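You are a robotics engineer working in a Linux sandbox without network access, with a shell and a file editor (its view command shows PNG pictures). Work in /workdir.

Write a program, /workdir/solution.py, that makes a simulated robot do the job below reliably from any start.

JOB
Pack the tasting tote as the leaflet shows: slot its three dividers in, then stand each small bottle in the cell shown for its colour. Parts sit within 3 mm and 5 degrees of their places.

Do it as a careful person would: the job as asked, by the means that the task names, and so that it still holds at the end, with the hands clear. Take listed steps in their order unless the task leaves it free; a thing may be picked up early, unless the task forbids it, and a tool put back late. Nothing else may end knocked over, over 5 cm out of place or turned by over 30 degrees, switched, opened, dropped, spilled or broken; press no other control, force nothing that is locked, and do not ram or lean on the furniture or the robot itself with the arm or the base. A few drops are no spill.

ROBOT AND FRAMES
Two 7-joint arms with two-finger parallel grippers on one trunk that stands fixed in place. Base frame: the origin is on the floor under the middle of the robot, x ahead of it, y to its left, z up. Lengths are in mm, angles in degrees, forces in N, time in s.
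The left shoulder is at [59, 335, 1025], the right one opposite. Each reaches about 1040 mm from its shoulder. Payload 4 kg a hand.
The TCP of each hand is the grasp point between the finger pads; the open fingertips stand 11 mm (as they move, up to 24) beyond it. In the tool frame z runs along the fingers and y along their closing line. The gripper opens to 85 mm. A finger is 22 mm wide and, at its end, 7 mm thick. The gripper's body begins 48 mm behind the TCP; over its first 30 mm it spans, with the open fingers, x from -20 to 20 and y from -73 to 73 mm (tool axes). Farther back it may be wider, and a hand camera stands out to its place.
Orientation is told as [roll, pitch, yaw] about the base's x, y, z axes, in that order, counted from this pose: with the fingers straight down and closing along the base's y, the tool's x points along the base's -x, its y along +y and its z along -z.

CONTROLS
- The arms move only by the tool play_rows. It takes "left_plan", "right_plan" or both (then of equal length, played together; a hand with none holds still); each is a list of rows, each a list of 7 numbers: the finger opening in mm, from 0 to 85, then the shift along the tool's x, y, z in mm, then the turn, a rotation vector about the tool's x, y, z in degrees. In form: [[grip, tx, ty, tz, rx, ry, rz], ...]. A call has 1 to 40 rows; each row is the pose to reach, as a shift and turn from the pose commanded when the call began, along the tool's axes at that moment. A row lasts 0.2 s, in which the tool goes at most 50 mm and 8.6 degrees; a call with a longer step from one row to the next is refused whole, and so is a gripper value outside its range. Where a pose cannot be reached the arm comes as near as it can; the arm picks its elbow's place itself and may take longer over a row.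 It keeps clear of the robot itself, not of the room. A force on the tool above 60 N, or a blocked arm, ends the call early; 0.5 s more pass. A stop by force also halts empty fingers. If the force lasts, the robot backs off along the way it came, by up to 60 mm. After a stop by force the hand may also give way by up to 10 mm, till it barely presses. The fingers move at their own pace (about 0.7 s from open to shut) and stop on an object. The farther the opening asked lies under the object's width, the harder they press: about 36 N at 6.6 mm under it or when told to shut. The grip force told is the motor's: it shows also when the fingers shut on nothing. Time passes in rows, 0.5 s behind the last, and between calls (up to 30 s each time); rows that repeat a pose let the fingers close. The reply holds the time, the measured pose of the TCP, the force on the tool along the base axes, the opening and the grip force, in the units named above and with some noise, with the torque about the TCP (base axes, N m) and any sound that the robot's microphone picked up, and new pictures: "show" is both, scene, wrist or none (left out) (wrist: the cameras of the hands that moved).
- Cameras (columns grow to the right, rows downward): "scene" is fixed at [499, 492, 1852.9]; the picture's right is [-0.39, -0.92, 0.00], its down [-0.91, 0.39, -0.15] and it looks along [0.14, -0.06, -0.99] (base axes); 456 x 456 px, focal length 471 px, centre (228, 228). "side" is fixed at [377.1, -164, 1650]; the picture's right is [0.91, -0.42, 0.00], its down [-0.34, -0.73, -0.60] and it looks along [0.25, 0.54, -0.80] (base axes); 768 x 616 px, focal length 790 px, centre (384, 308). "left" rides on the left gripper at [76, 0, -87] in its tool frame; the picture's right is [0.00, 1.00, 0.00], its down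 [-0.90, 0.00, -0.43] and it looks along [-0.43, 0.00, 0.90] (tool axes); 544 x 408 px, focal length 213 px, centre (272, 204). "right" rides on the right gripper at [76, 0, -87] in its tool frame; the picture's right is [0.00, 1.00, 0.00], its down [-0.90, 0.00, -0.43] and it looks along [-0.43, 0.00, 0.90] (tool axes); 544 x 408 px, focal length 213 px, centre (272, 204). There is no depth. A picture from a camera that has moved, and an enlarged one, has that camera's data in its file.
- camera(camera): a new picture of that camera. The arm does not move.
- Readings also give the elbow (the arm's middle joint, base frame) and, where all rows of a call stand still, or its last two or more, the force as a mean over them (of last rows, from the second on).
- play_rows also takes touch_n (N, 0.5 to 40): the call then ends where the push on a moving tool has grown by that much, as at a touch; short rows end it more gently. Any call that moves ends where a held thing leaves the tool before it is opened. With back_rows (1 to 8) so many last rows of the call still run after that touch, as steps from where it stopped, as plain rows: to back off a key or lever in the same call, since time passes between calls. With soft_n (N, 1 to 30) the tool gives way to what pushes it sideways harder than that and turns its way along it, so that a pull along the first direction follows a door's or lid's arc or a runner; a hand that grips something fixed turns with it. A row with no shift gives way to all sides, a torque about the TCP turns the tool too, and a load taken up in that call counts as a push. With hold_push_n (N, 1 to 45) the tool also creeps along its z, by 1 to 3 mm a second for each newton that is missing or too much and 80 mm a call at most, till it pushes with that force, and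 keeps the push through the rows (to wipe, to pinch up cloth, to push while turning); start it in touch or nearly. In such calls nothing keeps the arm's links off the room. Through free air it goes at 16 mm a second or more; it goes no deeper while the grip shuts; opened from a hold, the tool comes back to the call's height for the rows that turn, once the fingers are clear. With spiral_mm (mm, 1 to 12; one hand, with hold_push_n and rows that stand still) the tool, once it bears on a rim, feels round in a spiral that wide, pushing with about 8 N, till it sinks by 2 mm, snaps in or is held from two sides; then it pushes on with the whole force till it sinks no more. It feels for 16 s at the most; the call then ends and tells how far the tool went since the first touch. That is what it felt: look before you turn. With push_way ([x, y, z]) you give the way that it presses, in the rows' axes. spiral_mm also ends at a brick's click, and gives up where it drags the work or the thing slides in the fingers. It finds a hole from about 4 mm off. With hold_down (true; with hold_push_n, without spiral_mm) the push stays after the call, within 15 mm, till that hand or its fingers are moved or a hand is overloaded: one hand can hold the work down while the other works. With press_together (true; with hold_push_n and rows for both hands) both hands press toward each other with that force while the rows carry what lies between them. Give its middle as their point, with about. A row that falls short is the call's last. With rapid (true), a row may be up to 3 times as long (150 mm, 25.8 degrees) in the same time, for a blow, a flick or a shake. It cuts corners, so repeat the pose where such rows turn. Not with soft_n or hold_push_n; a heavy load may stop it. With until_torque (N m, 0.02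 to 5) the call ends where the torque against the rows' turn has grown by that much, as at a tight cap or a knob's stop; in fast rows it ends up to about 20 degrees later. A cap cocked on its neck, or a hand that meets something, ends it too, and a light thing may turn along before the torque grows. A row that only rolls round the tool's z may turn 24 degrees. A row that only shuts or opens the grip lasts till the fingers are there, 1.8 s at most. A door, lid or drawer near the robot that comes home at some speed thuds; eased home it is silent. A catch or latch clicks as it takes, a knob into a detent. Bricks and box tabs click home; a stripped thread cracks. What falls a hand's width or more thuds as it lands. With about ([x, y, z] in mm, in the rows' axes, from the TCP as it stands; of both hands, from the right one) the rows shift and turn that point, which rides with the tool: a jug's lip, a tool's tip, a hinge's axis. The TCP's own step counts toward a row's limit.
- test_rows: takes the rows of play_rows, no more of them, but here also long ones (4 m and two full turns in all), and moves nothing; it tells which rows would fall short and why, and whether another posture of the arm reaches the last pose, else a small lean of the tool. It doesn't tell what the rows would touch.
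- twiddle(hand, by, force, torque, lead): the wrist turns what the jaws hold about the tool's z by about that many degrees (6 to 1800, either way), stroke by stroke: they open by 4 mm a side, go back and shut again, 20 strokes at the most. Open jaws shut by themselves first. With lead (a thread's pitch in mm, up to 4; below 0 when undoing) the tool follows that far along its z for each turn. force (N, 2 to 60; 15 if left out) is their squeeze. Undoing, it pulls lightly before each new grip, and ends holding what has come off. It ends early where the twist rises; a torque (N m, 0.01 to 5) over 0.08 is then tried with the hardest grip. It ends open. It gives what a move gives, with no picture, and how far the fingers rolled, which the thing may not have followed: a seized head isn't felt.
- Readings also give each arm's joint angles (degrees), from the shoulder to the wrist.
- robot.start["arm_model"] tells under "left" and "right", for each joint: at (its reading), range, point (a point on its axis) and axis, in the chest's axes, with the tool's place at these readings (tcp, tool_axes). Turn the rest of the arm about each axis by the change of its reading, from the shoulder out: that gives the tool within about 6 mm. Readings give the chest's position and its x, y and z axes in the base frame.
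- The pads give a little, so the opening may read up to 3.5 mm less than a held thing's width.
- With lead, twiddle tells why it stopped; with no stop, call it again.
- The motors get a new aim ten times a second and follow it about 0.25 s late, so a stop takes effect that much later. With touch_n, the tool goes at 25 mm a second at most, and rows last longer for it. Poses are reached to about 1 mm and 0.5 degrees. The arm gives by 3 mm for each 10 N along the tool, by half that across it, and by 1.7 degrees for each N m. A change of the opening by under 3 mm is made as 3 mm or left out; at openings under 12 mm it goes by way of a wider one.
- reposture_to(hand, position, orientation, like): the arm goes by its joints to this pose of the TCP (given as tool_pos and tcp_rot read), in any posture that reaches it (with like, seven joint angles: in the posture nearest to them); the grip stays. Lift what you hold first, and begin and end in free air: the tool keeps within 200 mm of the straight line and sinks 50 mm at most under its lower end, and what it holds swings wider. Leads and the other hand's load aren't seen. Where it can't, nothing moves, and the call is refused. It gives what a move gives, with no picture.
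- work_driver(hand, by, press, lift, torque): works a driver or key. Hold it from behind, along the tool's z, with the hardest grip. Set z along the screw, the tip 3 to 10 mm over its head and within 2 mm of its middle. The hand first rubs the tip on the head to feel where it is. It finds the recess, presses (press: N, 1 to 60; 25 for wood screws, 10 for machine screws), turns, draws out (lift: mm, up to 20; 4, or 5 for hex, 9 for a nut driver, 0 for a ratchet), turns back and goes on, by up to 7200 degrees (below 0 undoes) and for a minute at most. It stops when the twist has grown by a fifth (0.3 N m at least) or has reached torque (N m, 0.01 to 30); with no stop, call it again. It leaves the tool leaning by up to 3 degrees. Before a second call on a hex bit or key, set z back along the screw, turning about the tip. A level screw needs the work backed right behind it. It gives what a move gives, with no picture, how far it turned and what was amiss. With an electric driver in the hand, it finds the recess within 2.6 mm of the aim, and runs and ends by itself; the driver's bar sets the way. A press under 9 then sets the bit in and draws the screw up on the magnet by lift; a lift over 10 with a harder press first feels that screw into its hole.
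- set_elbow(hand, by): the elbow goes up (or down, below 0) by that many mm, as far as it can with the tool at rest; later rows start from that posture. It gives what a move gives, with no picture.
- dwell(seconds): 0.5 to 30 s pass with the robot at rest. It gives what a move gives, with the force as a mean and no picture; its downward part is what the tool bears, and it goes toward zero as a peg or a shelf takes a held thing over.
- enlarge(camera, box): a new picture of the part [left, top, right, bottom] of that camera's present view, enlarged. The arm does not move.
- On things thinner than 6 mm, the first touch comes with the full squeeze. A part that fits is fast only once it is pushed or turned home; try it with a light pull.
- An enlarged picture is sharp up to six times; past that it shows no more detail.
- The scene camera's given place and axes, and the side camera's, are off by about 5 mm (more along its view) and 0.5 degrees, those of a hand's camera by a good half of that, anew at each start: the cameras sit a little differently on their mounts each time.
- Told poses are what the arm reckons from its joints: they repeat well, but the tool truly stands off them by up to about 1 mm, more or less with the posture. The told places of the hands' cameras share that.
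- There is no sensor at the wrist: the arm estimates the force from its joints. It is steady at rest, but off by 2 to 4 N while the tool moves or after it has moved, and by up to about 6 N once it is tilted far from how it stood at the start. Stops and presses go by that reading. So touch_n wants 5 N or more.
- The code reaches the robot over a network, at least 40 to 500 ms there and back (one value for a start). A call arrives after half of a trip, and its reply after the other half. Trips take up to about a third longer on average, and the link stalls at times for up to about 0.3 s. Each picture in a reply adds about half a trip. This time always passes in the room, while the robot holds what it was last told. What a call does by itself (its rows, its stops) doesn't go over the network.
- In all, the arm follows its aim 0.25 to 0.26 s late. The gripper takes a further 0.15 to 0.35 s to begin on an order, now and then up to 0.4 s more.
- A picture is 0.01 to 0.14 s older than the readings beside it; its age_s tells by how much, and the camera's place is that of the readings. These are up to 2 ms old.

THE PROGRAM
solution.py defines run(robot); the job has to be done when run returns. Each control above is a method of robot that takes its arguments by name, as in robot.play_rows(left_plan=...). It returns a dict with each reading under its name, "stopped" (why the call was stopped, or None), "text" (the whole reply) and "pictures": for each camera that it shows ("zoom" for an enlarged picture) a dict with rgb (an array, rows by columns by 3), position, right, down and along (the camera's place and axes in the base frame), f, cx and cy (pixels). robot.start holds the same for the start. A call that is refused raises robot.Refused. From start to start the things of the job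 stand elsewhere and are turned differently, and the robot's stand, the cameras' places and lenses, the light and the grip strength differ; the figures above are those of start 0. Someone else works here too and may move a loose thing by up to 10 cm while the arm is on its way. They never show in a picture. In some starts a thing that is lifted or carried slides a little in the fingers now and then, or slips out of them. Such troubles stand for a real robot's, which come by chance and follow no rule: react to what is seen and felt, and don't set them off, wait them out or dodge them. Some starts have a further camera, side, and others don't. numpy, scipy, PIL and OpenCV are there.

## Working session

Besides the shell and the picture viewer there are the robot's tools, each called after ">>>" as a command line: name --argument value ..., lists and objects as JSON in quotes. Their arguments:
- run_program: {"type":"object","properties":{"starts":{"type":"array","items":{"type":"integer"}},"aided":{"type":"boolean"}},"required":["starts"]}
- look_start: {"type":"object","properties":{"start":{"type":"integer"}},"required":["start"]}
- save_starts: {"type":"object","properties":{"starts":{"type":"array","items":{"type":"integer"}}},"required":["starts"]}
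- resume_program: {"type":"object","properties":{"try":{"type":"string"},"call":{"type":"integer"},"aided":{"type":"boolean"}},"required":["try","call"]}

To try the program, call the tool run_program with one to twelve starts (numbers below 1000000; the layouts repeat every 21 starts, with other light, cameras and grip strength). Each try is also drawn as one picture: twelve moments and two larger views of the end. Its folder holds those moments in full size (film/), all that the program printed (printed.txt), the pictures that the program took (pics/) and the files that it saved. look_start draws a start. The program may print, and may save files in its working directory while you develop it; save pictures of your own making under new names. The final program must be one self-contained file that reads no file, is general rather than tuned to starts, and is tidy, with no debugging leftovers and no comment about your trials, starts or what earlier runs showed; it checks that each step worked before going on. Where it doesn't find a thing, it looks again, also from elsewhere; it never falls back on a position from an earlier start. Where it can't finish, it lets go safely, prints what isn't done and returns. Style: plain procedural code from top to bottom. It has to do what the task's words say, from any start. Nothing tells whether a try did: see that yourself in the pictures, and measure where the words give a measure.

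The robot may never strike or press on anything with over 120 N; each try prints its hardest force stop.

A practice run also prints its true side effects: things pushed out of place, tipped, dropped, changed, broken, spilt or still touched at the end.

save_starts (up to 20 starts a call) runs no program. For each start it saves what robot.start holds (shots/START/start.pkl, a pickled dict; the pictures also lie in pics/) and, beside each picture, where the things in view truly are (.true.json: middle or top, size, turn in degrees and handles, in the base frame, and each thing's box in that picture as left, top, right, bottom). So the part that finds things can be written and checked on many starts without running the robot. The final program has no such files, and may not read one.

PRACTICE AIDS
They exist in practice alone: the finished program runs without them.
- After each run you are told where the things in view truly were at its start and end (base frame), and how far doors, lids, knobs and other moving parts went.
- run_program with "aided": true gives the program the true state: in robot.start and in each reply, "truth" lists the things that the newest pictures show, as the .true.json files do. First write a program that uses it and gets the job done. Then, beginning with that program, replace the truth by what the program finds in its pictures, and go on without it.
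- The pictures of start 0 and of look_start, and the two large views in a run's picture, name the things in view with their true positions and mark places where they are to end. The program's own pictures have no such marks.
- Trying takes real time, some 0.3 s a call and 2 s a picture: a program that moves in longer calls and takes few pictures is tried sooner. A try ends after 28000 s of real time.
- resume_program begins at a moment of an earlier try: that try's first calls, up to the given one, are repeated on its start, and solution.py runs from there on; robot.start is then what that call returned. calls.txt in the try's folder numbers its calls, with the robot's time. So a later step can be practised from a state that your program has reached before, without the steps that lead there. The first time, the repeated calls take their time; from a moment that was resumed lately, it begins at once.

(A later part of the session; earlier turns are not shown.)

```bash
cd /workdir; wc dev/p[1-4]*.py; cat dev/p4_job.py
```

```text
  273  1919 11959 dev/p1_base.py
  262  1722 12935 dev/p2_move.py
  359  2339 18340 dev/p3_cam.py
  624  3821 29338 dev/p4_job.py
 1518  9801 72572 total


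# ---------------------------------------------------------------- looking round

def find(w, views, thing):
    """Search for a thing that stands on the table, near its last place if it has one. Returns (score, pose)."""
    step = 7 if thing.kind == "bottle" else 12
    xs, ys = np.arange(*X_RANGE, step), np.arange(*Y_RANGE, step)
    yaws = {"bottle": [0], "tote": range(0, 180, 12), "stand": range(0, 360, 15)}[thing.kind]
    if thing.pose is not None:
        xs, ys = xs[abs(xs - thing.pose[0, 3]) < 130], ys[abs(ys - thing.pose[1, 3]) < 130]
        yaws = [0] if thing.kind == "bottle" else heading(thing.pose) + np.arange(-36, 37, 12)
    spread = (4, 4, 0, 0, 0, 0) if thing.kind == "bottle" else (6, 6, 0, 0, 0, 5)
    poses = pose_grid(xs, ys, TABLE, yaws)
    for solid in solids_of(neighbours(w, thing)):
        poses = poses[gaps(poses[:, :, 3] * (1, 1, 1, EXTENT[thing.kind][1] - 12), solid) > 0]
    screen(w, views, thing)
    return search(views, marks(w, thing), poses, spread)


def measure_widely(w, views, thing):
    """Fit the tote or the stand to its edges from a rough place. Returns the share of them that are found."""
    pieces = [thing] + [part for part in w.parts if part.on is thing]
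    measure(w, views, thing, (36, 36, 0, 0, 0, 9), pieces)
    return measure(w, views, thing, (8, 8, 0, 0, 0, 3), pieces)


def follow(w, views):
    """Find again whatever no longer stands on the table where it stood."""
    for thing in known(w):
        if thing.on is None and not fallen(thing):
            score, pose = find(w, views, thing)
            before, present = thing.pose, likeness(views, marks(w, thing), thing.pose[None])[0]
            if score > max(0.65, present + (0.15 if thing.kind == "bottle" else 0.05)):
                thing.pose = pose
                if thing.kind != "bottle" and measure_widely(w, views, thing) < 0.5:
                    thing.pose = pose if score > present + 0.15 else before
                trace("moved", thing, present, score, offset(before, thing.pose))


def loose_marks(w, part):
    """Marks for a part that may lie any way, counted from a spot that shows its paint, and that spot's pose."""
    groups = marks(w, part)
    anchor = groups[0][0].mean(0)
    if part.kind == "bottle":
        groups[1:] = [(np.vstack([ring(9, 130, 4), ring(16, 110, 4), ring(18, 9)]), ["dark"]),
                      (np.vstack([ring(20, 32), ring(20, 88)]), [part.colour, "paper"]),
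                      (ring(24, 170), [name for name in PAINTS if name != part.colour])]
    return [(points - anchor, names) for points, names in groups], frame(*anchor)


def loose_guesses(w, views, part):
    """Rough poses for a part that may lie any way: it is turned about the spots that show its paint."""
    groups, anchor = loose_marks(w, part)
    poses = np.vstack([pose_grid(np.arange(*X_RANGE, 10), np.arange(*Y_RANGE, 10), TABLE + z, [0])
                       for z in range(3, 200, 10)])
    poses = poses[np.argsort(likeness(views, [(ring(5, 0, 3), groups[0][1])], poses))[-1200:]].repeat(100, 0)
    poses[:, :3, :3] = Rotation.random(len(poses), np.random.default_rng(0)).as_matrix()
    heights = poses[:, 2, :3] @ (part_balls(part.kind)[::5, :3] - anchor[:3, 3]).T + poses[:, 2, 3:]
    poses = poses[heights.min(1) > TABLE - 10]
    poses = poses[np.argsort(likeness(views, groups, poses))[-16:]]
    found = sorted((climb(views, groups, pose, np.full(6, 10)) for pose in poses), key=lambda f: -f[0])
    turns = [0] if part.kind == "bottle" else [0, 90, 180, 270]
    return [pose @ nudge([0, 0, 0, 0, turn, 0]) @ np.linalg.inv(anchor) for _, pose in found[:3] for turn in turns]


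def fit_loose(w, views, part, pose):
    """Fit a part that may lie any way, by its colours and then by its edges. Returns a merit of up to 2."""
    groups, anchor = loose_marks(w, part)
    part.on, part.pose = None, climb(views, groups, pose @ anchor, np.full(6, 5))[1] @ np.linalg.inv(anchor)
    for _ in range(4):
        share = adjust(part, edge_matches(w, views, part, [part]), np.full(6, 2.0))
    return share + likeness(views, groups, (part.pose @ anchor)[None])[0]


def fit_resting(w, views, part, rests):
    """Fit a part in each of the rests (what it is on, pose) that shows its colours. Returns them with their merits."""
    screen(w, views, part)
    found = []
    for part.on, part.pose in rests:
        colour = likeness(views, marks(w, part), where(part)[None])[0]
        if colour > 0.5:
            share = measure(w, views, part, (3, 3, 0, 0, 0, 0) if part.kind == "bottle" else (12, 1, 0, 2, 0, 0))
            found.append((colour + share + 0.1, part.on, part.pose))
        trace("rest", part, getattr(part.on, "name", None), part.pose[:2, 3], colour, share if colour > 0.5 else 0)
    return found


def choose(part, found, least):
    """Give a part the best of the places found (merit, what it is on, pose), if that is good enough."""
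    _, part.on, part.pose = max([(least, None, None)] + found, key=lambda f: f[0])
    trace("located", part, _, getattr(part.on, "name", None), where(part)[:3, 3] if part.pose is not None else None)
    return part.pose is not None


def locate(w, views, part, least):
    """Search for a part in the seats, in the stand, on the table and wherever it may have fallen."""
    part.on = part.pose = None
    rests = [(w.tote, other.seat) for other in w.parts if other.kind == part.kind]
    rests += [(None, find(w, views, part)[1])] if part.kind == "bottle" else [(w.stand, slot) for slot in stand_slots()]
    found = fit_resting(w, views, part, rests)
    for pose in loose_guesses(w, views, part):
        merit = fit_loose(w, views, part, pose)
        found.append((merit + 0.03 * part.pose[2, 2], None, part.pose))
    return choose(part, found, least)


def found_in_stand(w, part):
    """Look for a divider in the stand, from a spot where the dividers do not cover one another."""
    x, y, _ = apply(w.stand.pose, (0, -130, 0))
    travel(w, hand_pose((x - 40, y, 1150), 0, 20))
    views = [look(w, w.left, bounds(w.stand, 60))]
    before = w.stand.pose
    if measure(w, views, w.stand, (8, 8, 0, 0, 0, 3), [w.stand] + [p for p in w.parts if p.on is w.stand]) < 0.45:
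        w.stand.pose = before
    return choose(part, fit_resting(w, views, part, [(w.stand, slot) for slot in stand_slots()]), 1.45)


def look_round(w, lookouts):
    """Pictures of the whole table, from the left hand at each lookout (x, y, lean)."""
    views = []
    for x, y, lean in lookouts:
        travel(w, hand_pose((x, y, 1150), 0, lean))
        views.append(look(w, w.left))
    return views + [look(w, w.right, WORK_AREA)]


def read_leaflet(view):
    """The two rows of colours in the leaflet's plan, back row first, or None if they are not all in view."""
    dark = (paint(view, ["dark"]) > 0.5).astype(np.uint8)
    contours, tree = cv2.findContours(dark, cv2.RETR_CCOMP, cv2.CHAIN_APPROX_NONE)
    discs = {colour: [] for colour in COLOURS}
    for k, contour in enumerate(contours):
        (u, v), radius = cv2.minEnclosingCircle(contour)
        if tree[0, k, 3] >= 0 and radius > 3 and cv2.contourArea(contour) > 1.5 * radius ** 2:
            spot = ring(radius / 3, 0)[None, :, :2] + (u, v)
            shares = [sample(paint(view, [colour]), spot).mean() for colour in COLOURS]
            if max(shares) > 0.5:
                discs[COLOURS[np.argmax(shares)]].append((u, v, COLOURS[np.argmax(shares)]))
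    grid = np.array([(1, across, down) for down in range(2) for across in range(3)])
    for chosen in product(*discs.values()):
        chosen = sorted(chosen, key=lambda disc: disc[0])
        pairs = [sorted(chosen[k:k + 2], key=lambda disc: disc[1]) for k in (0, 2, 4)]
        rows = list(zip(*pairs))
        pixels = np.array([disc[:2] for row in rows for disc in row])
        fit = np.linalg.lstsq(grid, pixels, rcond=None)[0]
        if np.abs(grid @ fit - pixels).max() < 0.15 * np.linalg.det(fit[1:]) / np.linalg.norm(fit[1]):
            return [[disc[2] for disc in row] for row in rows]
    return None


def label_side(w, views):
    """-1 or 1: the long wall of the tote, along its y, that bears the label. 0 if neither wall is seen."""
    vote = 0.0
    for view, side in product(views, (-1, 1)):
        points = apply(w.tote.pose, [(x, side * (TOTE_Y + 1), z) for x in range(-40, 41, 10) for z in (40, 44, 48)])
        eye, (pixels, _) = eye_pose(view)[:3, 3], project(view, points)
        seen = inside(view, pixels) & ~hidden(eye, points, surroundings(w), view.fingers)
        if seen.any():
            height = np.linalg.norm(pixels[2] - pixels[0])
            vote += side * height * seen.mean() * (0.35 - sample(paint(view, ["wood"]), pixels[None, seen]).mean())
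    return int(np.sign(vote)) if abs(vote) > 0.3 else 0


def calibrate(w):
    """Learn how both cameras sit on their hands, from the tote seen from several sides. Returns the views."""
    radial = bearing(SHOULDER, w.tote.pose[:3, 3])
    views, matches = [], []
    for turn in (70, 0, -70):
        travel(w, frame(*w.tote.pose[:2, 3], 0, radial + turn) @ hand_pose((-170, 0, SAFE_HEIGHT), 0, 35))
        views.append(look(w, w.left, bounds(w.tote, 30)))
        rough = w.tote.pose
        if measure(w, views[-1:], w.tote, (12, 12, 7, 0, 0, 3)) < 0.6:
            w.tote.pose = rough
            return None
        matches += edge_matches(w, views[-1:], w.tote, [w.tote])
        w.tote.pose = frame(*w.tote.pose[:2, 3], TABLE, heading(w.tote.pose))
    w.left.mount, before = np.eye(4), w.left.mount
    if adjust(w.tote, matches, (8, 8, 0.5, 0, 0, 4), [w.left]) < 0.7:
        w.left.mount = before
        return None
    views.append(look(w, w.right, bounds(w.tote, 30)))
    measured = w.tote.pose
    share = measure(w, views[-1:], w.tote, (9, 9, 7, 0, 0, 1))
    matches = edge_matches(w, views[-1:], w.tote, [w.tote])
    w.tote.pose = measured
    return views if share > 0.5 and adjust(w.tote, matches, np.zeros(6), [w.right]) > 0.6 else None


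def survey(w):
    """Find all things, read the leaflet, and give each part its seat."""
    views = []
    for hand in (w.right, w.left):
        get_ready(w, hand)
    missing = [w.tote, w.stand] + [part for part in w.parts if part.kind == "bottle"]
    for lookouts in LOOKOUTS:
        views += look_round(w, lookouts)
        for view in views[1], views[3]:
            balance(view)
        for thing in missing:
            score, pose = find(w, views, thing)
            thing.pose = pose if score > 0.58 else None
            trace("found", thing, score)
        missing = [thing for thing in missing if thing.pose is None]
        if not missing:
            break
    else:
        raise Trouble("not found: " + ", ".join(thing.name for thing in missing))

    for y in (180, 330, 50, 480):
        travel(w, hand_pose((660, y, 1110), 0, 42))
        rows = read_leaflet(look(w, w.left, [(x, y + side, z) for x, z in ((880, 750), (1100, 900))
                                             for side in (-200, 200)]))
        if rows:
            break
    else:
        raise Trouble("the plan on the leaflet cannot be read")

    for _ in range(3):
        views = calibrate(w)
        side = label_side(w, views) if views else 0
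        if side:
            break
        follow(w, look_round(w, LOOKOUTS[0]))
    else:
        raise Trouble("the tote and its label cannot be made out")
    if side > 0:
        w.tote.pose = w.tote.pose @ frame(yaw=180)

    def farthest_first(seats):
        return sorted(seats, key=lambda seat: -np.linalg.norm((w.tote.pose @ seat[0])[:2, 3] - SHOULDER[:2]))

    shorts = farthest_first([(frame(s * PITCH / 2, 0, TOTE_FLOOR, 90), None) for s in (-1, 1)])
    for part, (seat, _) in zip(w.parts, shorts + [(frame(z=TOTE_FLOOR), None)]):
        part.seat = seat
    bottles = {part.colour: part for part in w.parts[3:]}
    del w.parts[3:]
    for r, row in enumerate(rows):
        cells = [(frame((c - 1) * PITCH, (0.5 - r) * PITCH, TOTE_FLOOR), colour) for c, colour in enumerate(row)]
        for seat, colour in farthest_first(cells):
            bottles[colour].seat = seat
            w.parts.append(bottles[colour])


# ---------------------------------------------------------------- handling the parts

def measure_standing(w, views, part):
    """Measure a part that waits to be taken, and first what it stands in. Returns whether it is there."""
    if fallen(part):
        return measure(w, views, part, (2, 2, 2, 1, 1, 1)) > 0.3
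    base = part.on or part
    before = base.pose
    pieces = [base] + [p for p in w.parts if p.on is base is w.stand]
    share = measure(w, views, base, (8, 8, 0, 0, 0, 3) if part.on else (10, 10, 0, 0, 0, 0), pieces)
    trace("standing", part, share)
    if share < 0.45:
        base.pose = before
        return False
    if part.on:
        before = part.pose
        if measure(w, views, part, (3, 3, 0, 0, 0, 0) if part.kind == "bottle" else (1, 0.5, 0, 2.5, 0, 0)) < 0.6:
            part.pose = before
    return True


def hold(w, part, pose, grasp):
    """Note that the left fingers now hold a part that had this pose. The pads bring it into their middle."""
    x, _, z = apply(np.linalg.inv(pose), w.left.pose[:3, 3])
    w.grip.pose = np.eye(4)
    w.grip.pose[:3, :3] = grasp[:3, :3].T
    part.on, part.pose = w.grip, frame(-x, 0, -z)


def holding(w, part):
    """Whether the fingers' opening tells that the part is still between them."""
    low, high = (20, 53) if part.kind == "bottle" else (1.5, 7)
    return part.on is w.grip and low < w.left.width < high


def centre_camera(w, view, part):
    """Correct the left camera's mount by how far from the middle of the fingers a divider seems to hang."""
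    middle = w.grip.pose
    share = measure(w, [view], w.grip, (2, 2.5, 2, 0, 1, 0.6), [part])
    matches = edge_matches(w, [view], w.grip, [part])
    w.grip.pose = middle
    if share > 0.5:
        adjust(w.grip, matches, (6, 0, 6, 0, 3, 0), [w.left], 0.4)
    trace("centred", part, share, offset(np.eye(4), w.left.mount))
    w.grip.pose = middle


def measure_held(w, views, part):
    """Measure how a part hangs in the fingers. Returns how far it has slid down since last seen."""
    tries = [(0, 0), (0, 6), (11, 6), (22, 6)] if part.kind == "bottle" else [(0, 0), (11, 0), (22, 0)]
    before = best = w.grip.pose
    most = 0.45
    for slide, roll in tries:
        spread = (3, 1.5 if part.kind == "bottle" else 0, 6, roll, 3, 0)
        w.grip.pose = before @ frame(z=-slide)
        share = measure(w, views, w.grip, spread, [part])
        if np.linalg.norm(offset(before, w.grip.pose)[3:]) > 2.5:
            share = measure(w, views, w.grip, spread, [part])
        if share > most:
            best, most = w.grip.pose, share + 0.05
        if share > 0.7:
            break
    w.grip.pose = best
    if part.kind == "long":  # Its end lies right under the left camera, which places it best.
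        measure(w, views[:1], w.grip, (3, 0, 0, 0, 0, 0), [part])
        trace("endwise", part, offset(best, w.grip.pose)[0])
    trace("held", part, most - 0.05, offset(before, best))
    return -offset(before, best)[2]


def approach(w, part):
    """Take the left hand above a part, and look whether anything has been moved. Returns the plan."""
    for _ in range(4):
        plan = plan_part(w, part)
        if plan is None and part.on is w.stand and plan_move(w, part, [stance(w, part)], 40):
            pull_tote(w)
        elif plan is None:
            break
        else:
            travel(w, plan.take[-1])
            planned = where(part)
            views = [look(w, w.left), look(w, w.right, WORK_AREA)]
            follow(w, views)
            if np.linalg.norm(where(part)[:3, 3] - planned[:3, 3]) < 12:
                return (plan_part(w, part) or plan) if measure_standing(w, views[:1], part) else None
    raise Trouble(f"there is no way to take the {part.name} and set it in")


def take(w, part, plan):
    """Look closely at a part, grip it and lift it. Returns whether it hangs well in the fingers."""
    way = plan.take[0] @ np.linalg.inv(plan.grasp)
    must_move(w, plan.take[:1:-1], plan.opening if plan.lift > 40 else max(plan.opening, 36))
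    if not measure_standing(w, [look(w, w.left, bounds(part.on or part, 20))], part):
        return False
    way = nearest_way(part.kind, stance(w, part), way)
    goal = way @ plan.grasp
    must_move(w, [withdrawn(goal, 40)], plan.opening)
    if move(w, [goal], plan.opening, 5, touch_n=9) and w.left.pose[2, 3] > goal[2, 3] + 4:
        trace("descent blocked", part)
        return False
    set_grip(w, 0)
    hold(w, part, way, plan.grasp)
    if not holding(w, part):
        trace("no grip", part)
        part.on = part.pose = None
        set_grip(w, plan.opening)
        return False
    if move(w, [withdrawn(w.left.aim, plan.lift - 10)], 0, 10) or not holding(w, part):
        return False
    views = [look(w, hand, bounds(part, 20)) for hand in (w.left, w.right)]
    if part.kind != "bottle":
        centre_camera(w, views[0], part)
    return measure_held(w, views, part) < 12


def set_down(w, part, plan):
    """Carry the held bottle to just above the spot that is planned for it on the table."""
    for height in (HEADROOM + 10, HEADROOM):
        above = within_reach(raised(plan.goal, height) @ np.linalg.inv(w.grip.pose @ part.pose))
        if move(w, carry_path(w, part, w.left.aim, above), 0, 25) or not holding(w, part):
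            return
        measure_held(w, [look(w, hand, bounds(part, 20)) for hand in (w.left, w.right)], part)


def hover_pose(w, part, seat):
    """The tool's pose with the part above its seat, a divider turned so that the right camera sees its face."""
    in_hand = w.grip.pose @ part.pose
    obstacles = surroundings(w, without=part)
    balls = np.vstack([hand_balls(w.left.width), placed(in_hand, part_balls(part.kind))])
    sight = bearing(w.right.pose[:3, 3], seat[:3, 3])
    best, least = None, np.inf
    for turns in ([0],) if part.kind == "bottle" else ((0, 15, 30, 45), (-15, -30, -45)):
        for turn in turns:
            above = raised(seat, entry_height(part.kind) - 8 + HEADROOM) @ frame(yaw=turn) @ np.linalg.inv(in_hand)
            pose = within_reach(above)
            if turn and clearance(placed(pose, balls), obstacles) < 12:
                break
            cost = (max(0, 45 - abs(wrap(heading(pose) - sight, 180))) + strain(pose) + 0.1 * abs(turn)
                    + 0.3 * np.linalg.norm(pose[:3, 3] - above[:3, 3]))
            if cost < least:
                best, least = pose, cost
    return best


def measure_tote(w, part):
    """Look at the tote and a part in or over it with both cameras, and measure the tote. Returns the views."""
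    around = np.vstack([bounds(w.tote, 14), bounds(part, 8)])
    views = [look(w, w.left, around), look(w, w.right, around)]
    before = w.tote.pose
    share = measure(w, views, w.tote, (6, 6, 0, 0, 0, 3))
    trace("tote", part, share)
    if share < 0.72:
        w.tote.pose = before
        follow(w, [look(w, w.left), look(w, w.right, WORK_AREA)])
        around = np.vstack([bounds(w.tote, 45), bounds(part, 8)])
        views = [look(w, w.left, around), look(w, w.right, around)]
        measure_widely(w, views, w.tote)
        if measure(w, views, w.tote, (2, 2, 0, 0, 0, 1)) < 0.65:
            raise Trouble("the tote cannot be made out")
    adjust(w.tote, edge_matches(w, views, w.tote, [w.tote]), (1, 1, 0, 0, 0, 0.5), [w.right], 0.2)
    return views


def lower(w, part, goal):
    """Lower the held part till it is home or meets something. Returns how far above the goal the tool stays.

    Every move ends a little off, so a bottle is kept just off the floor till it hangs over the cell's middle."""
    bottom = (w.grip.pose @ part.pose)[:3, 3]
    for _ in range(5):
        stopped = move(w, [raised(goal, 1 if part.kind == "bottle" else -3)], 0, 5, touch_n=8)
        miss = apply(w.left.pose, bottom) - apply(goal, bottom)
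        if stopped or part.kind != "bottle" or np.linalg.norm(miss[:2]) < 0.7:
            break
    trace("inserted", part, w.left.pose[2, 3] - goal[2, 3], stopped, miss, _)
    return w.left.pose[2, 3] - goal[2, 3]


def put(w, part, plan):
    """Carry the held part to its seat, lower it in and let go. Returns False if it is lost on the way."""
    way = plan.goal
    for dither in DITHER:
        seat = nearest_way(part.kind, w.tote.pose @ part.seat, way)
        if move(w, carry_path(w, part, w.left.aim, hover_pose(w, part, seat)), 0, 35) or not holding(w, part):
            return False
        views = measure_tote(w, part)
        planned, seat = seat, nearest_way(part.kind, w.tote.pose @ part.seat, way)
        if np.linalg.norm(seat[:3, 3] - planned[:3, 3]) > 10:
            continue
        measure_held(w, views, part)
        goal = seat @ frame(*dither) @ np.linalg.inv(w.grip.pose @ part.pose)
        entry = entry_height(part.kind)
        above = within_reach(raised(goal, max(entry, w.left.aim[2, 3] - goal[2, 3])))
        if move(w, [above, raised(goal, entry)], 0, 15) or not holding(w, part):
            return False
        trace("entry", part, offset(raised(goal, entry), w.left.pose), offset(raised(seat, entry), where(part)))
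        gap = lower(w, part, goal)
        if not holding(w, part):
            return False
        if gap < 9:
            set_grip(w, OPENING[part.kind])
            part.on, part.pose = w.tote, part.seat
            must_move(w, [within_reach(raised(w.left.aim, 45))], OPENING[part.kind], 20)
            return True
        if move(w, [raised(w.left.aim, entry - gap)], 0, 10) or not holding(w, part):
            return False
    raise Trouble(f"the {part.name} does not go in")


def seated(w, part):
    """Look whether a part stands well in its seat."""
    travel(w, raised(w.left.aim, max(0, SAFE_HEIGHT + 20 - w.left.aim[2, 3])))
    views = measure_tote(w, part)
    part.pose = raised(part.seat, 5)
    share = measure(w, views, part, (3, 3, 7, 0, 0, 0) if part.kind == "bottle" else (1, 1, 7, 1, 0, 0))
    error = offset(part.seat, part.pose)
    trace("seated", part, share, error)
    if share < 0.4 or error[2] > 2.5 or np.linalg.norm(error[:2]) > 2.5:
        return False
    part.pose = part.seat
    return True


def pull_tote(w):
    """Take the tote by its wall and draw it a little nearer."""
    rim = [frame(x, s * (TOTE_Y - TOTE_WALL / 2), TOTE_Z) for x in (-PITCH, 0, PITCH) for s in (-1, 1)]
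    rim += [frame(s * (TOTE_X - TOTE_WALL / 2), y * PITCH, TOTE_Z, 90) for y in (-0.5, 0.5) for s in (-1, 1)]
    cost, poses = best_column("tote", [w.tote.pose @ place for place in rim], hand_pose((0, 0, -2), 0, 10),
                              OPENING["tote"], 40, surroundings(w))
    outline = np.insert(apply(w.tote.pose, border(rectangle(TOTE_X, TOTE_Y, 20), 12)), 3, 0, axis=1)
    others = solids_of(neighbours(w, w.tote))
    towards = bearing(w.tote.pose[:3, 3], SHOULDER)
    shifts = [frame(*frame(yaw=towards + turn)[:2, 0] * 30) for turn in (0, -25, 25, -50, 50)]
    shifts = [shift for shift in shifts if clearance(placed(shift, outline), others) > 3]
    if cost == np.inf or not shifts:
        raise Trouble("the tote stands too far away and cannot be drawn nearer")
    travel(w, poses[-1])
    must_move(w, poses[:1:-1], OPENING["tote"])
    if not move(w, poses[:1], OPENING["tote"], 5, touch_n=9) and abs(set_grip(w, 0) - TOTE_WALL) < 4:
        move(w, [shifts[0] @ w.left.aim], 0, 5, touch_n=20)
        w.tote.pose = frame(*(w.left.pose - poses[0])[:2, 3]) @ w.tote.pose
    set_grip(w, OPENING["tote"])
    rise(w, OPENING["tote"])
    measure_tote(w, w.tote)


def put_aside(w, part):
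    """Take the held part to a safe place: a bottle to just above the bare table, a divider into its stand."""
    waiting = [other for other in w.parts if other.on is w.stand]
    if part.kind == "bottle":
        places = free_spots(w, part, False)
    else:
        places = [w.stand.pose @ frame(*slot[:3, 3]) for slot in stand_slots()
                  if all(abs(slot[1, 3] - other.pose[1, 3]) > STAND_PITCH / 2 for other in waiting)]
    cost, poses = best_column(part.kind, places, np.linalg.inv(w.grip.pose @ part.pose), OPENING[part.kind], 40,
                              surroundings(w, without=part))
    trace("aside", part, cost)
    if cost == np.inf or move(w, carry_path(w, part, w.left.aim, poses[3]) + poses[2:3], 0, 25):
        return
    if part.kind != "bottle":
        slot = np.linalg.inv(w.stand.pose) @ poses[0]
        views = [look(w, hand, bounds(w.stand, 20)) for hand in (w.left, w.right)]
        measure(w, views, w.stand, (8, 8, 0, 0, 0, 3), [w.stand] + waiting)
        for shift in (0, 1, -1, 2, -2, 3, -3):
            goal = w.stand.pose @ frame(y=shift) @ slot
            if move(w, [raised(w.left.aim, 6), raised(goal, 28)], 0, 10) or lower(w, part, goal) < 9:
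                break


def let_go(w):
    """Set down what the left hand holds, and lift the hand clear."""
    for part in w.parts:
        if holding(w, part):
            move(w, [raised(w.left.aim, TABLE + 25 - w.left.aim[2, 3])], 0, 5, touch_n=7)
            set_grip(w, w.left.width + 14)
            part.on = part.pose = None
    rise(w, w.left.width)


def find_again(w, part):
    """Look round for a part, and for whatever else has been pushed or knocked over."""
    part.on = part.pose = None
    if part.kind != "bottle" and found_in_stand(w, part):
        return
    views = []
    for lookouts, least in zip(LOOKOUTS, (1.55, 1.2)):
        views += look_round(w, lookouts)
        follow(w, views)
        if locate(w, views, part, least):
            break
    else:
        raise Trouble(f"the {part.name} is lost")
    for other in w.parts:
        if other.on is None and other.pose is not None:
            screen(w, views, other)
            if likeness(views, marks(w, other), other.pose[None])[0] < 0.55:
                locate(w, views, other, 1.2)


def attempt(w, part):
    """Try once to bring a part from where it was last seen to its seat. Returns whether it is there."""
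    if part.on is w.tote and np.linalg.norm(offset(part.seat, part.pose)[:3]) < 10:
        travel(w, hand_pose(where(part)[:3, 3] * (1, 1, 0) + (-90, 0, SAFE_HEIGHT), 0, 25))
        if seated(w, part):
            return True
    plan = approach(w, part)
    if not plan or not take(w, part, plan):
        return False
    if not plan.direct:
        set_down(w, part, plan)
        return False
    try:
        return put(w, part, plan) and seated(w, part)
    finally:
        if holding(w, part):
            put_aside(w, part)


def pack(w, part):
    """Bring one part to its seat, starting afresh whenever a step fails."""
    troubles = 0
    for _ in range(8):
        try:
            part.packed = part.pose is not None and attempt(w, part)
            if part.packed:
                return
        except (Trouble, w.robot.Refused):
            trace("trouble", part, _tb.format_exc()[-60:].split(":")[-1])
            troubles += 1
            if troubles > 2:
                raise
        let_go(w)
        find_again(w, part)
    raise Trouble(f"the {part.name} does not stay in the fingers or in its seat")


def pack_all(w):
    """Pack the parts in their order. Then look whether each cap shows its colour over its cell."""
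    for _ in range(3):
        for part in w.parts:
            if not part.packed:
                pack(w, part)
        views = measure_tote(w, w.parts[-1])
        for part in w.parts[3:]:
            screen(w, views, part)
            part.packed = likeness(views, marks(w, part)[:1], where(part)[None])[0] > 0.5
            if not part.packed:
                trace("misplaced", part)
                part.on = part.pose = None
        if all(part.packed for part in w.parts):
            return
    raise Trouble("the bottles do not stay in their cells")


def new_thing(name, kind, on=None, pose=None, colour=None):
    """The record of a thing. Its seat is the pose in the tote where it is to end."""
    return SimpleNamespace(name=name, kind=kind, on=on, pose=pose, colour=colour, seat=None, packed=False)


def run(robot):
    """Do the whole job. Where that fails, let go safely and tell what is not done."""
    w = SimpleNamespace(robot=robot, tote=new_thing("tote", "tote"), stand=new_thing("divider stand", "stand"))
    w.left, w.right = (SimpleNamespace(name=name, on=None, mount=np.eye(4)) for name in ("left", "right"))
    note(w, robot.start)
    for hand in (w.left, w.right):
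        hand.aim = hand.pose
        hand.camera = np.linalg.inv(hand.pose) @ camera_pose(robot.start["pictures"][hand.name])
    w.grip = new_thing("grip", None, on=w.left)
    w.parts = [new_thing(kind + " divider", kind, w.stand, slot)
               for kind, slot in zip(("short", "short", "long"), stand_slots())]
    w.parts += [new_thing(colour + " bottle", "bottle", colour=colour) for colour in COLOURS]
    try:
        try:
            survey(w)
            pack_all(w)
        finally:
            let_go(w)
        print("The tote is packed.")
    except (Trouble, robot.Refused) as trouble:
        left_over = ", ".join(part.name for part in w.parts if not part.packed)
        print(f"Stopped, because {trouble}. Not packed: {left_over or 'nothing'}.")
```

```bash
cd /workdir; cat dev/tr.py; python dev/tr.py 40 143 standing held endwise centred "no grip" "descent blocked" trouble inserted seated entry aside 2>&1 | cut -c1-200 | tail -30; ls runs | tail -5; ls runs/040* | head -30
```

```text
import pickle,sys,glob,numpy as np
np.set_printoptions(suppress=True,precision=1,linewidth=160)
d=glob.glob(f'/workdir/runs/{int(sys.argv[1]):03d}_start{sys.argv[2]}')[0]
for t in pickle.load(open(d+'/trace.pkl','rb')):
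    if len(sys.argv)>3 and not any(k in t['label'] or k in (t['part'] or '') for k in sys.argv[3:]): continue
    print(t['call'],t['label'],t['part'],*[round(float(v),2) if isinstance(v,(float,np.floating)) else v for v in t['values']])
34 standing short divider 0.61
40 centred short divider 0.88 [ 0.   2.9 -0.3 -0.1 -0.1  0. ]
40 held short divider 0.83 [ 0.2 -0.  -0.1  0.   0.5  0. ]
43 held short divider 0.87 [-0.3  0.  -2.9  0.  -1.   0. ]
44 entry short divider [-0.6 -0.4  0.3 -0.  -0.1  0. ] [-0.7  0.4 -0.4  0.   0.1 -0. ]
45 inserted short divider 0.5 None [ 0.2 -0.2  0.5] 0
51 seated short divider 0.93 [-0.5 -0.9 -0.1 -0.3 -0.  -0. ]
54 standing short divider 0.79
59 standing short divider 0.89
61 standing short divider 0.84
67 centred short divider 0.91 [-0.   2.9 -0.3 -0.1 -0.1  0. ]
67 held short divider 0.91 [-0.9  0.   0.5  0.  -0.1  0. ]
70 held short divider 0.86 [-0.3  0.   0.2  0.  -0.6  0. ]
71 entry short divider [ 0.2 -0.1 -0.1  0.   0.2 -0. ] [ 0.5  0.1  0.1  0.  -0.2  0.1]
72 inserted short divider 0.82 stopped in row 21 (left hand): the force on the tool changed by as much as was asked; the commanded pose now lies on the row's line, as far along as the tool got [ 0.4 -
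78 seated short divider 0.92 [-0.3 -1.  -0.2 -0.4 -0.   0. ]
81 standing long divider 0.92
86 standing long divider 0.91
88 standing long divider 0.98
98 standing long divider 0.86
100 standing long divider 0.79
106 centred long divider 0.93 [ 0.2  2.9 -0.3 -0.1 -0.1  0.1]
106 endwise long divider 0.08
106 held long divider 0.83 [-0.5  0.   0.1  0.  -0.2  0. ]
109 endwise long divider 1.52
109 held long divider 0.6 [-1.3  0.  -0.5  0.   0.2  0. ]
110 entry long divider [0.  0.3 0.5 0.  0.1 0.2] [ 0.3 -0.1 -0.5  0.1 -0.1 -0.2]
111 inserted long divider -0.42 None [ 0.3  0.2 -0.4] 0
117 seated long divider 0.96 [ 0.3  0.  -1.   0.   0.   0. ]
120 standing red bottle 0.82
040_start143
040_start148
040_start150
040_start153
040_start208
runs/040_start141:
calls.txt
film
film.png
pics
printed.txt
rec.pkl
solution.py
trace.pkl

runs/040_start143:
calls.txt
film
film.png
pics
printed.txt
rec.pkl
solution.py
trace.pkl

runs/040_start148:
calls.txt
film
film.png
pics
printed.txt
rec.pkl
solution.py
trace.pkl
```

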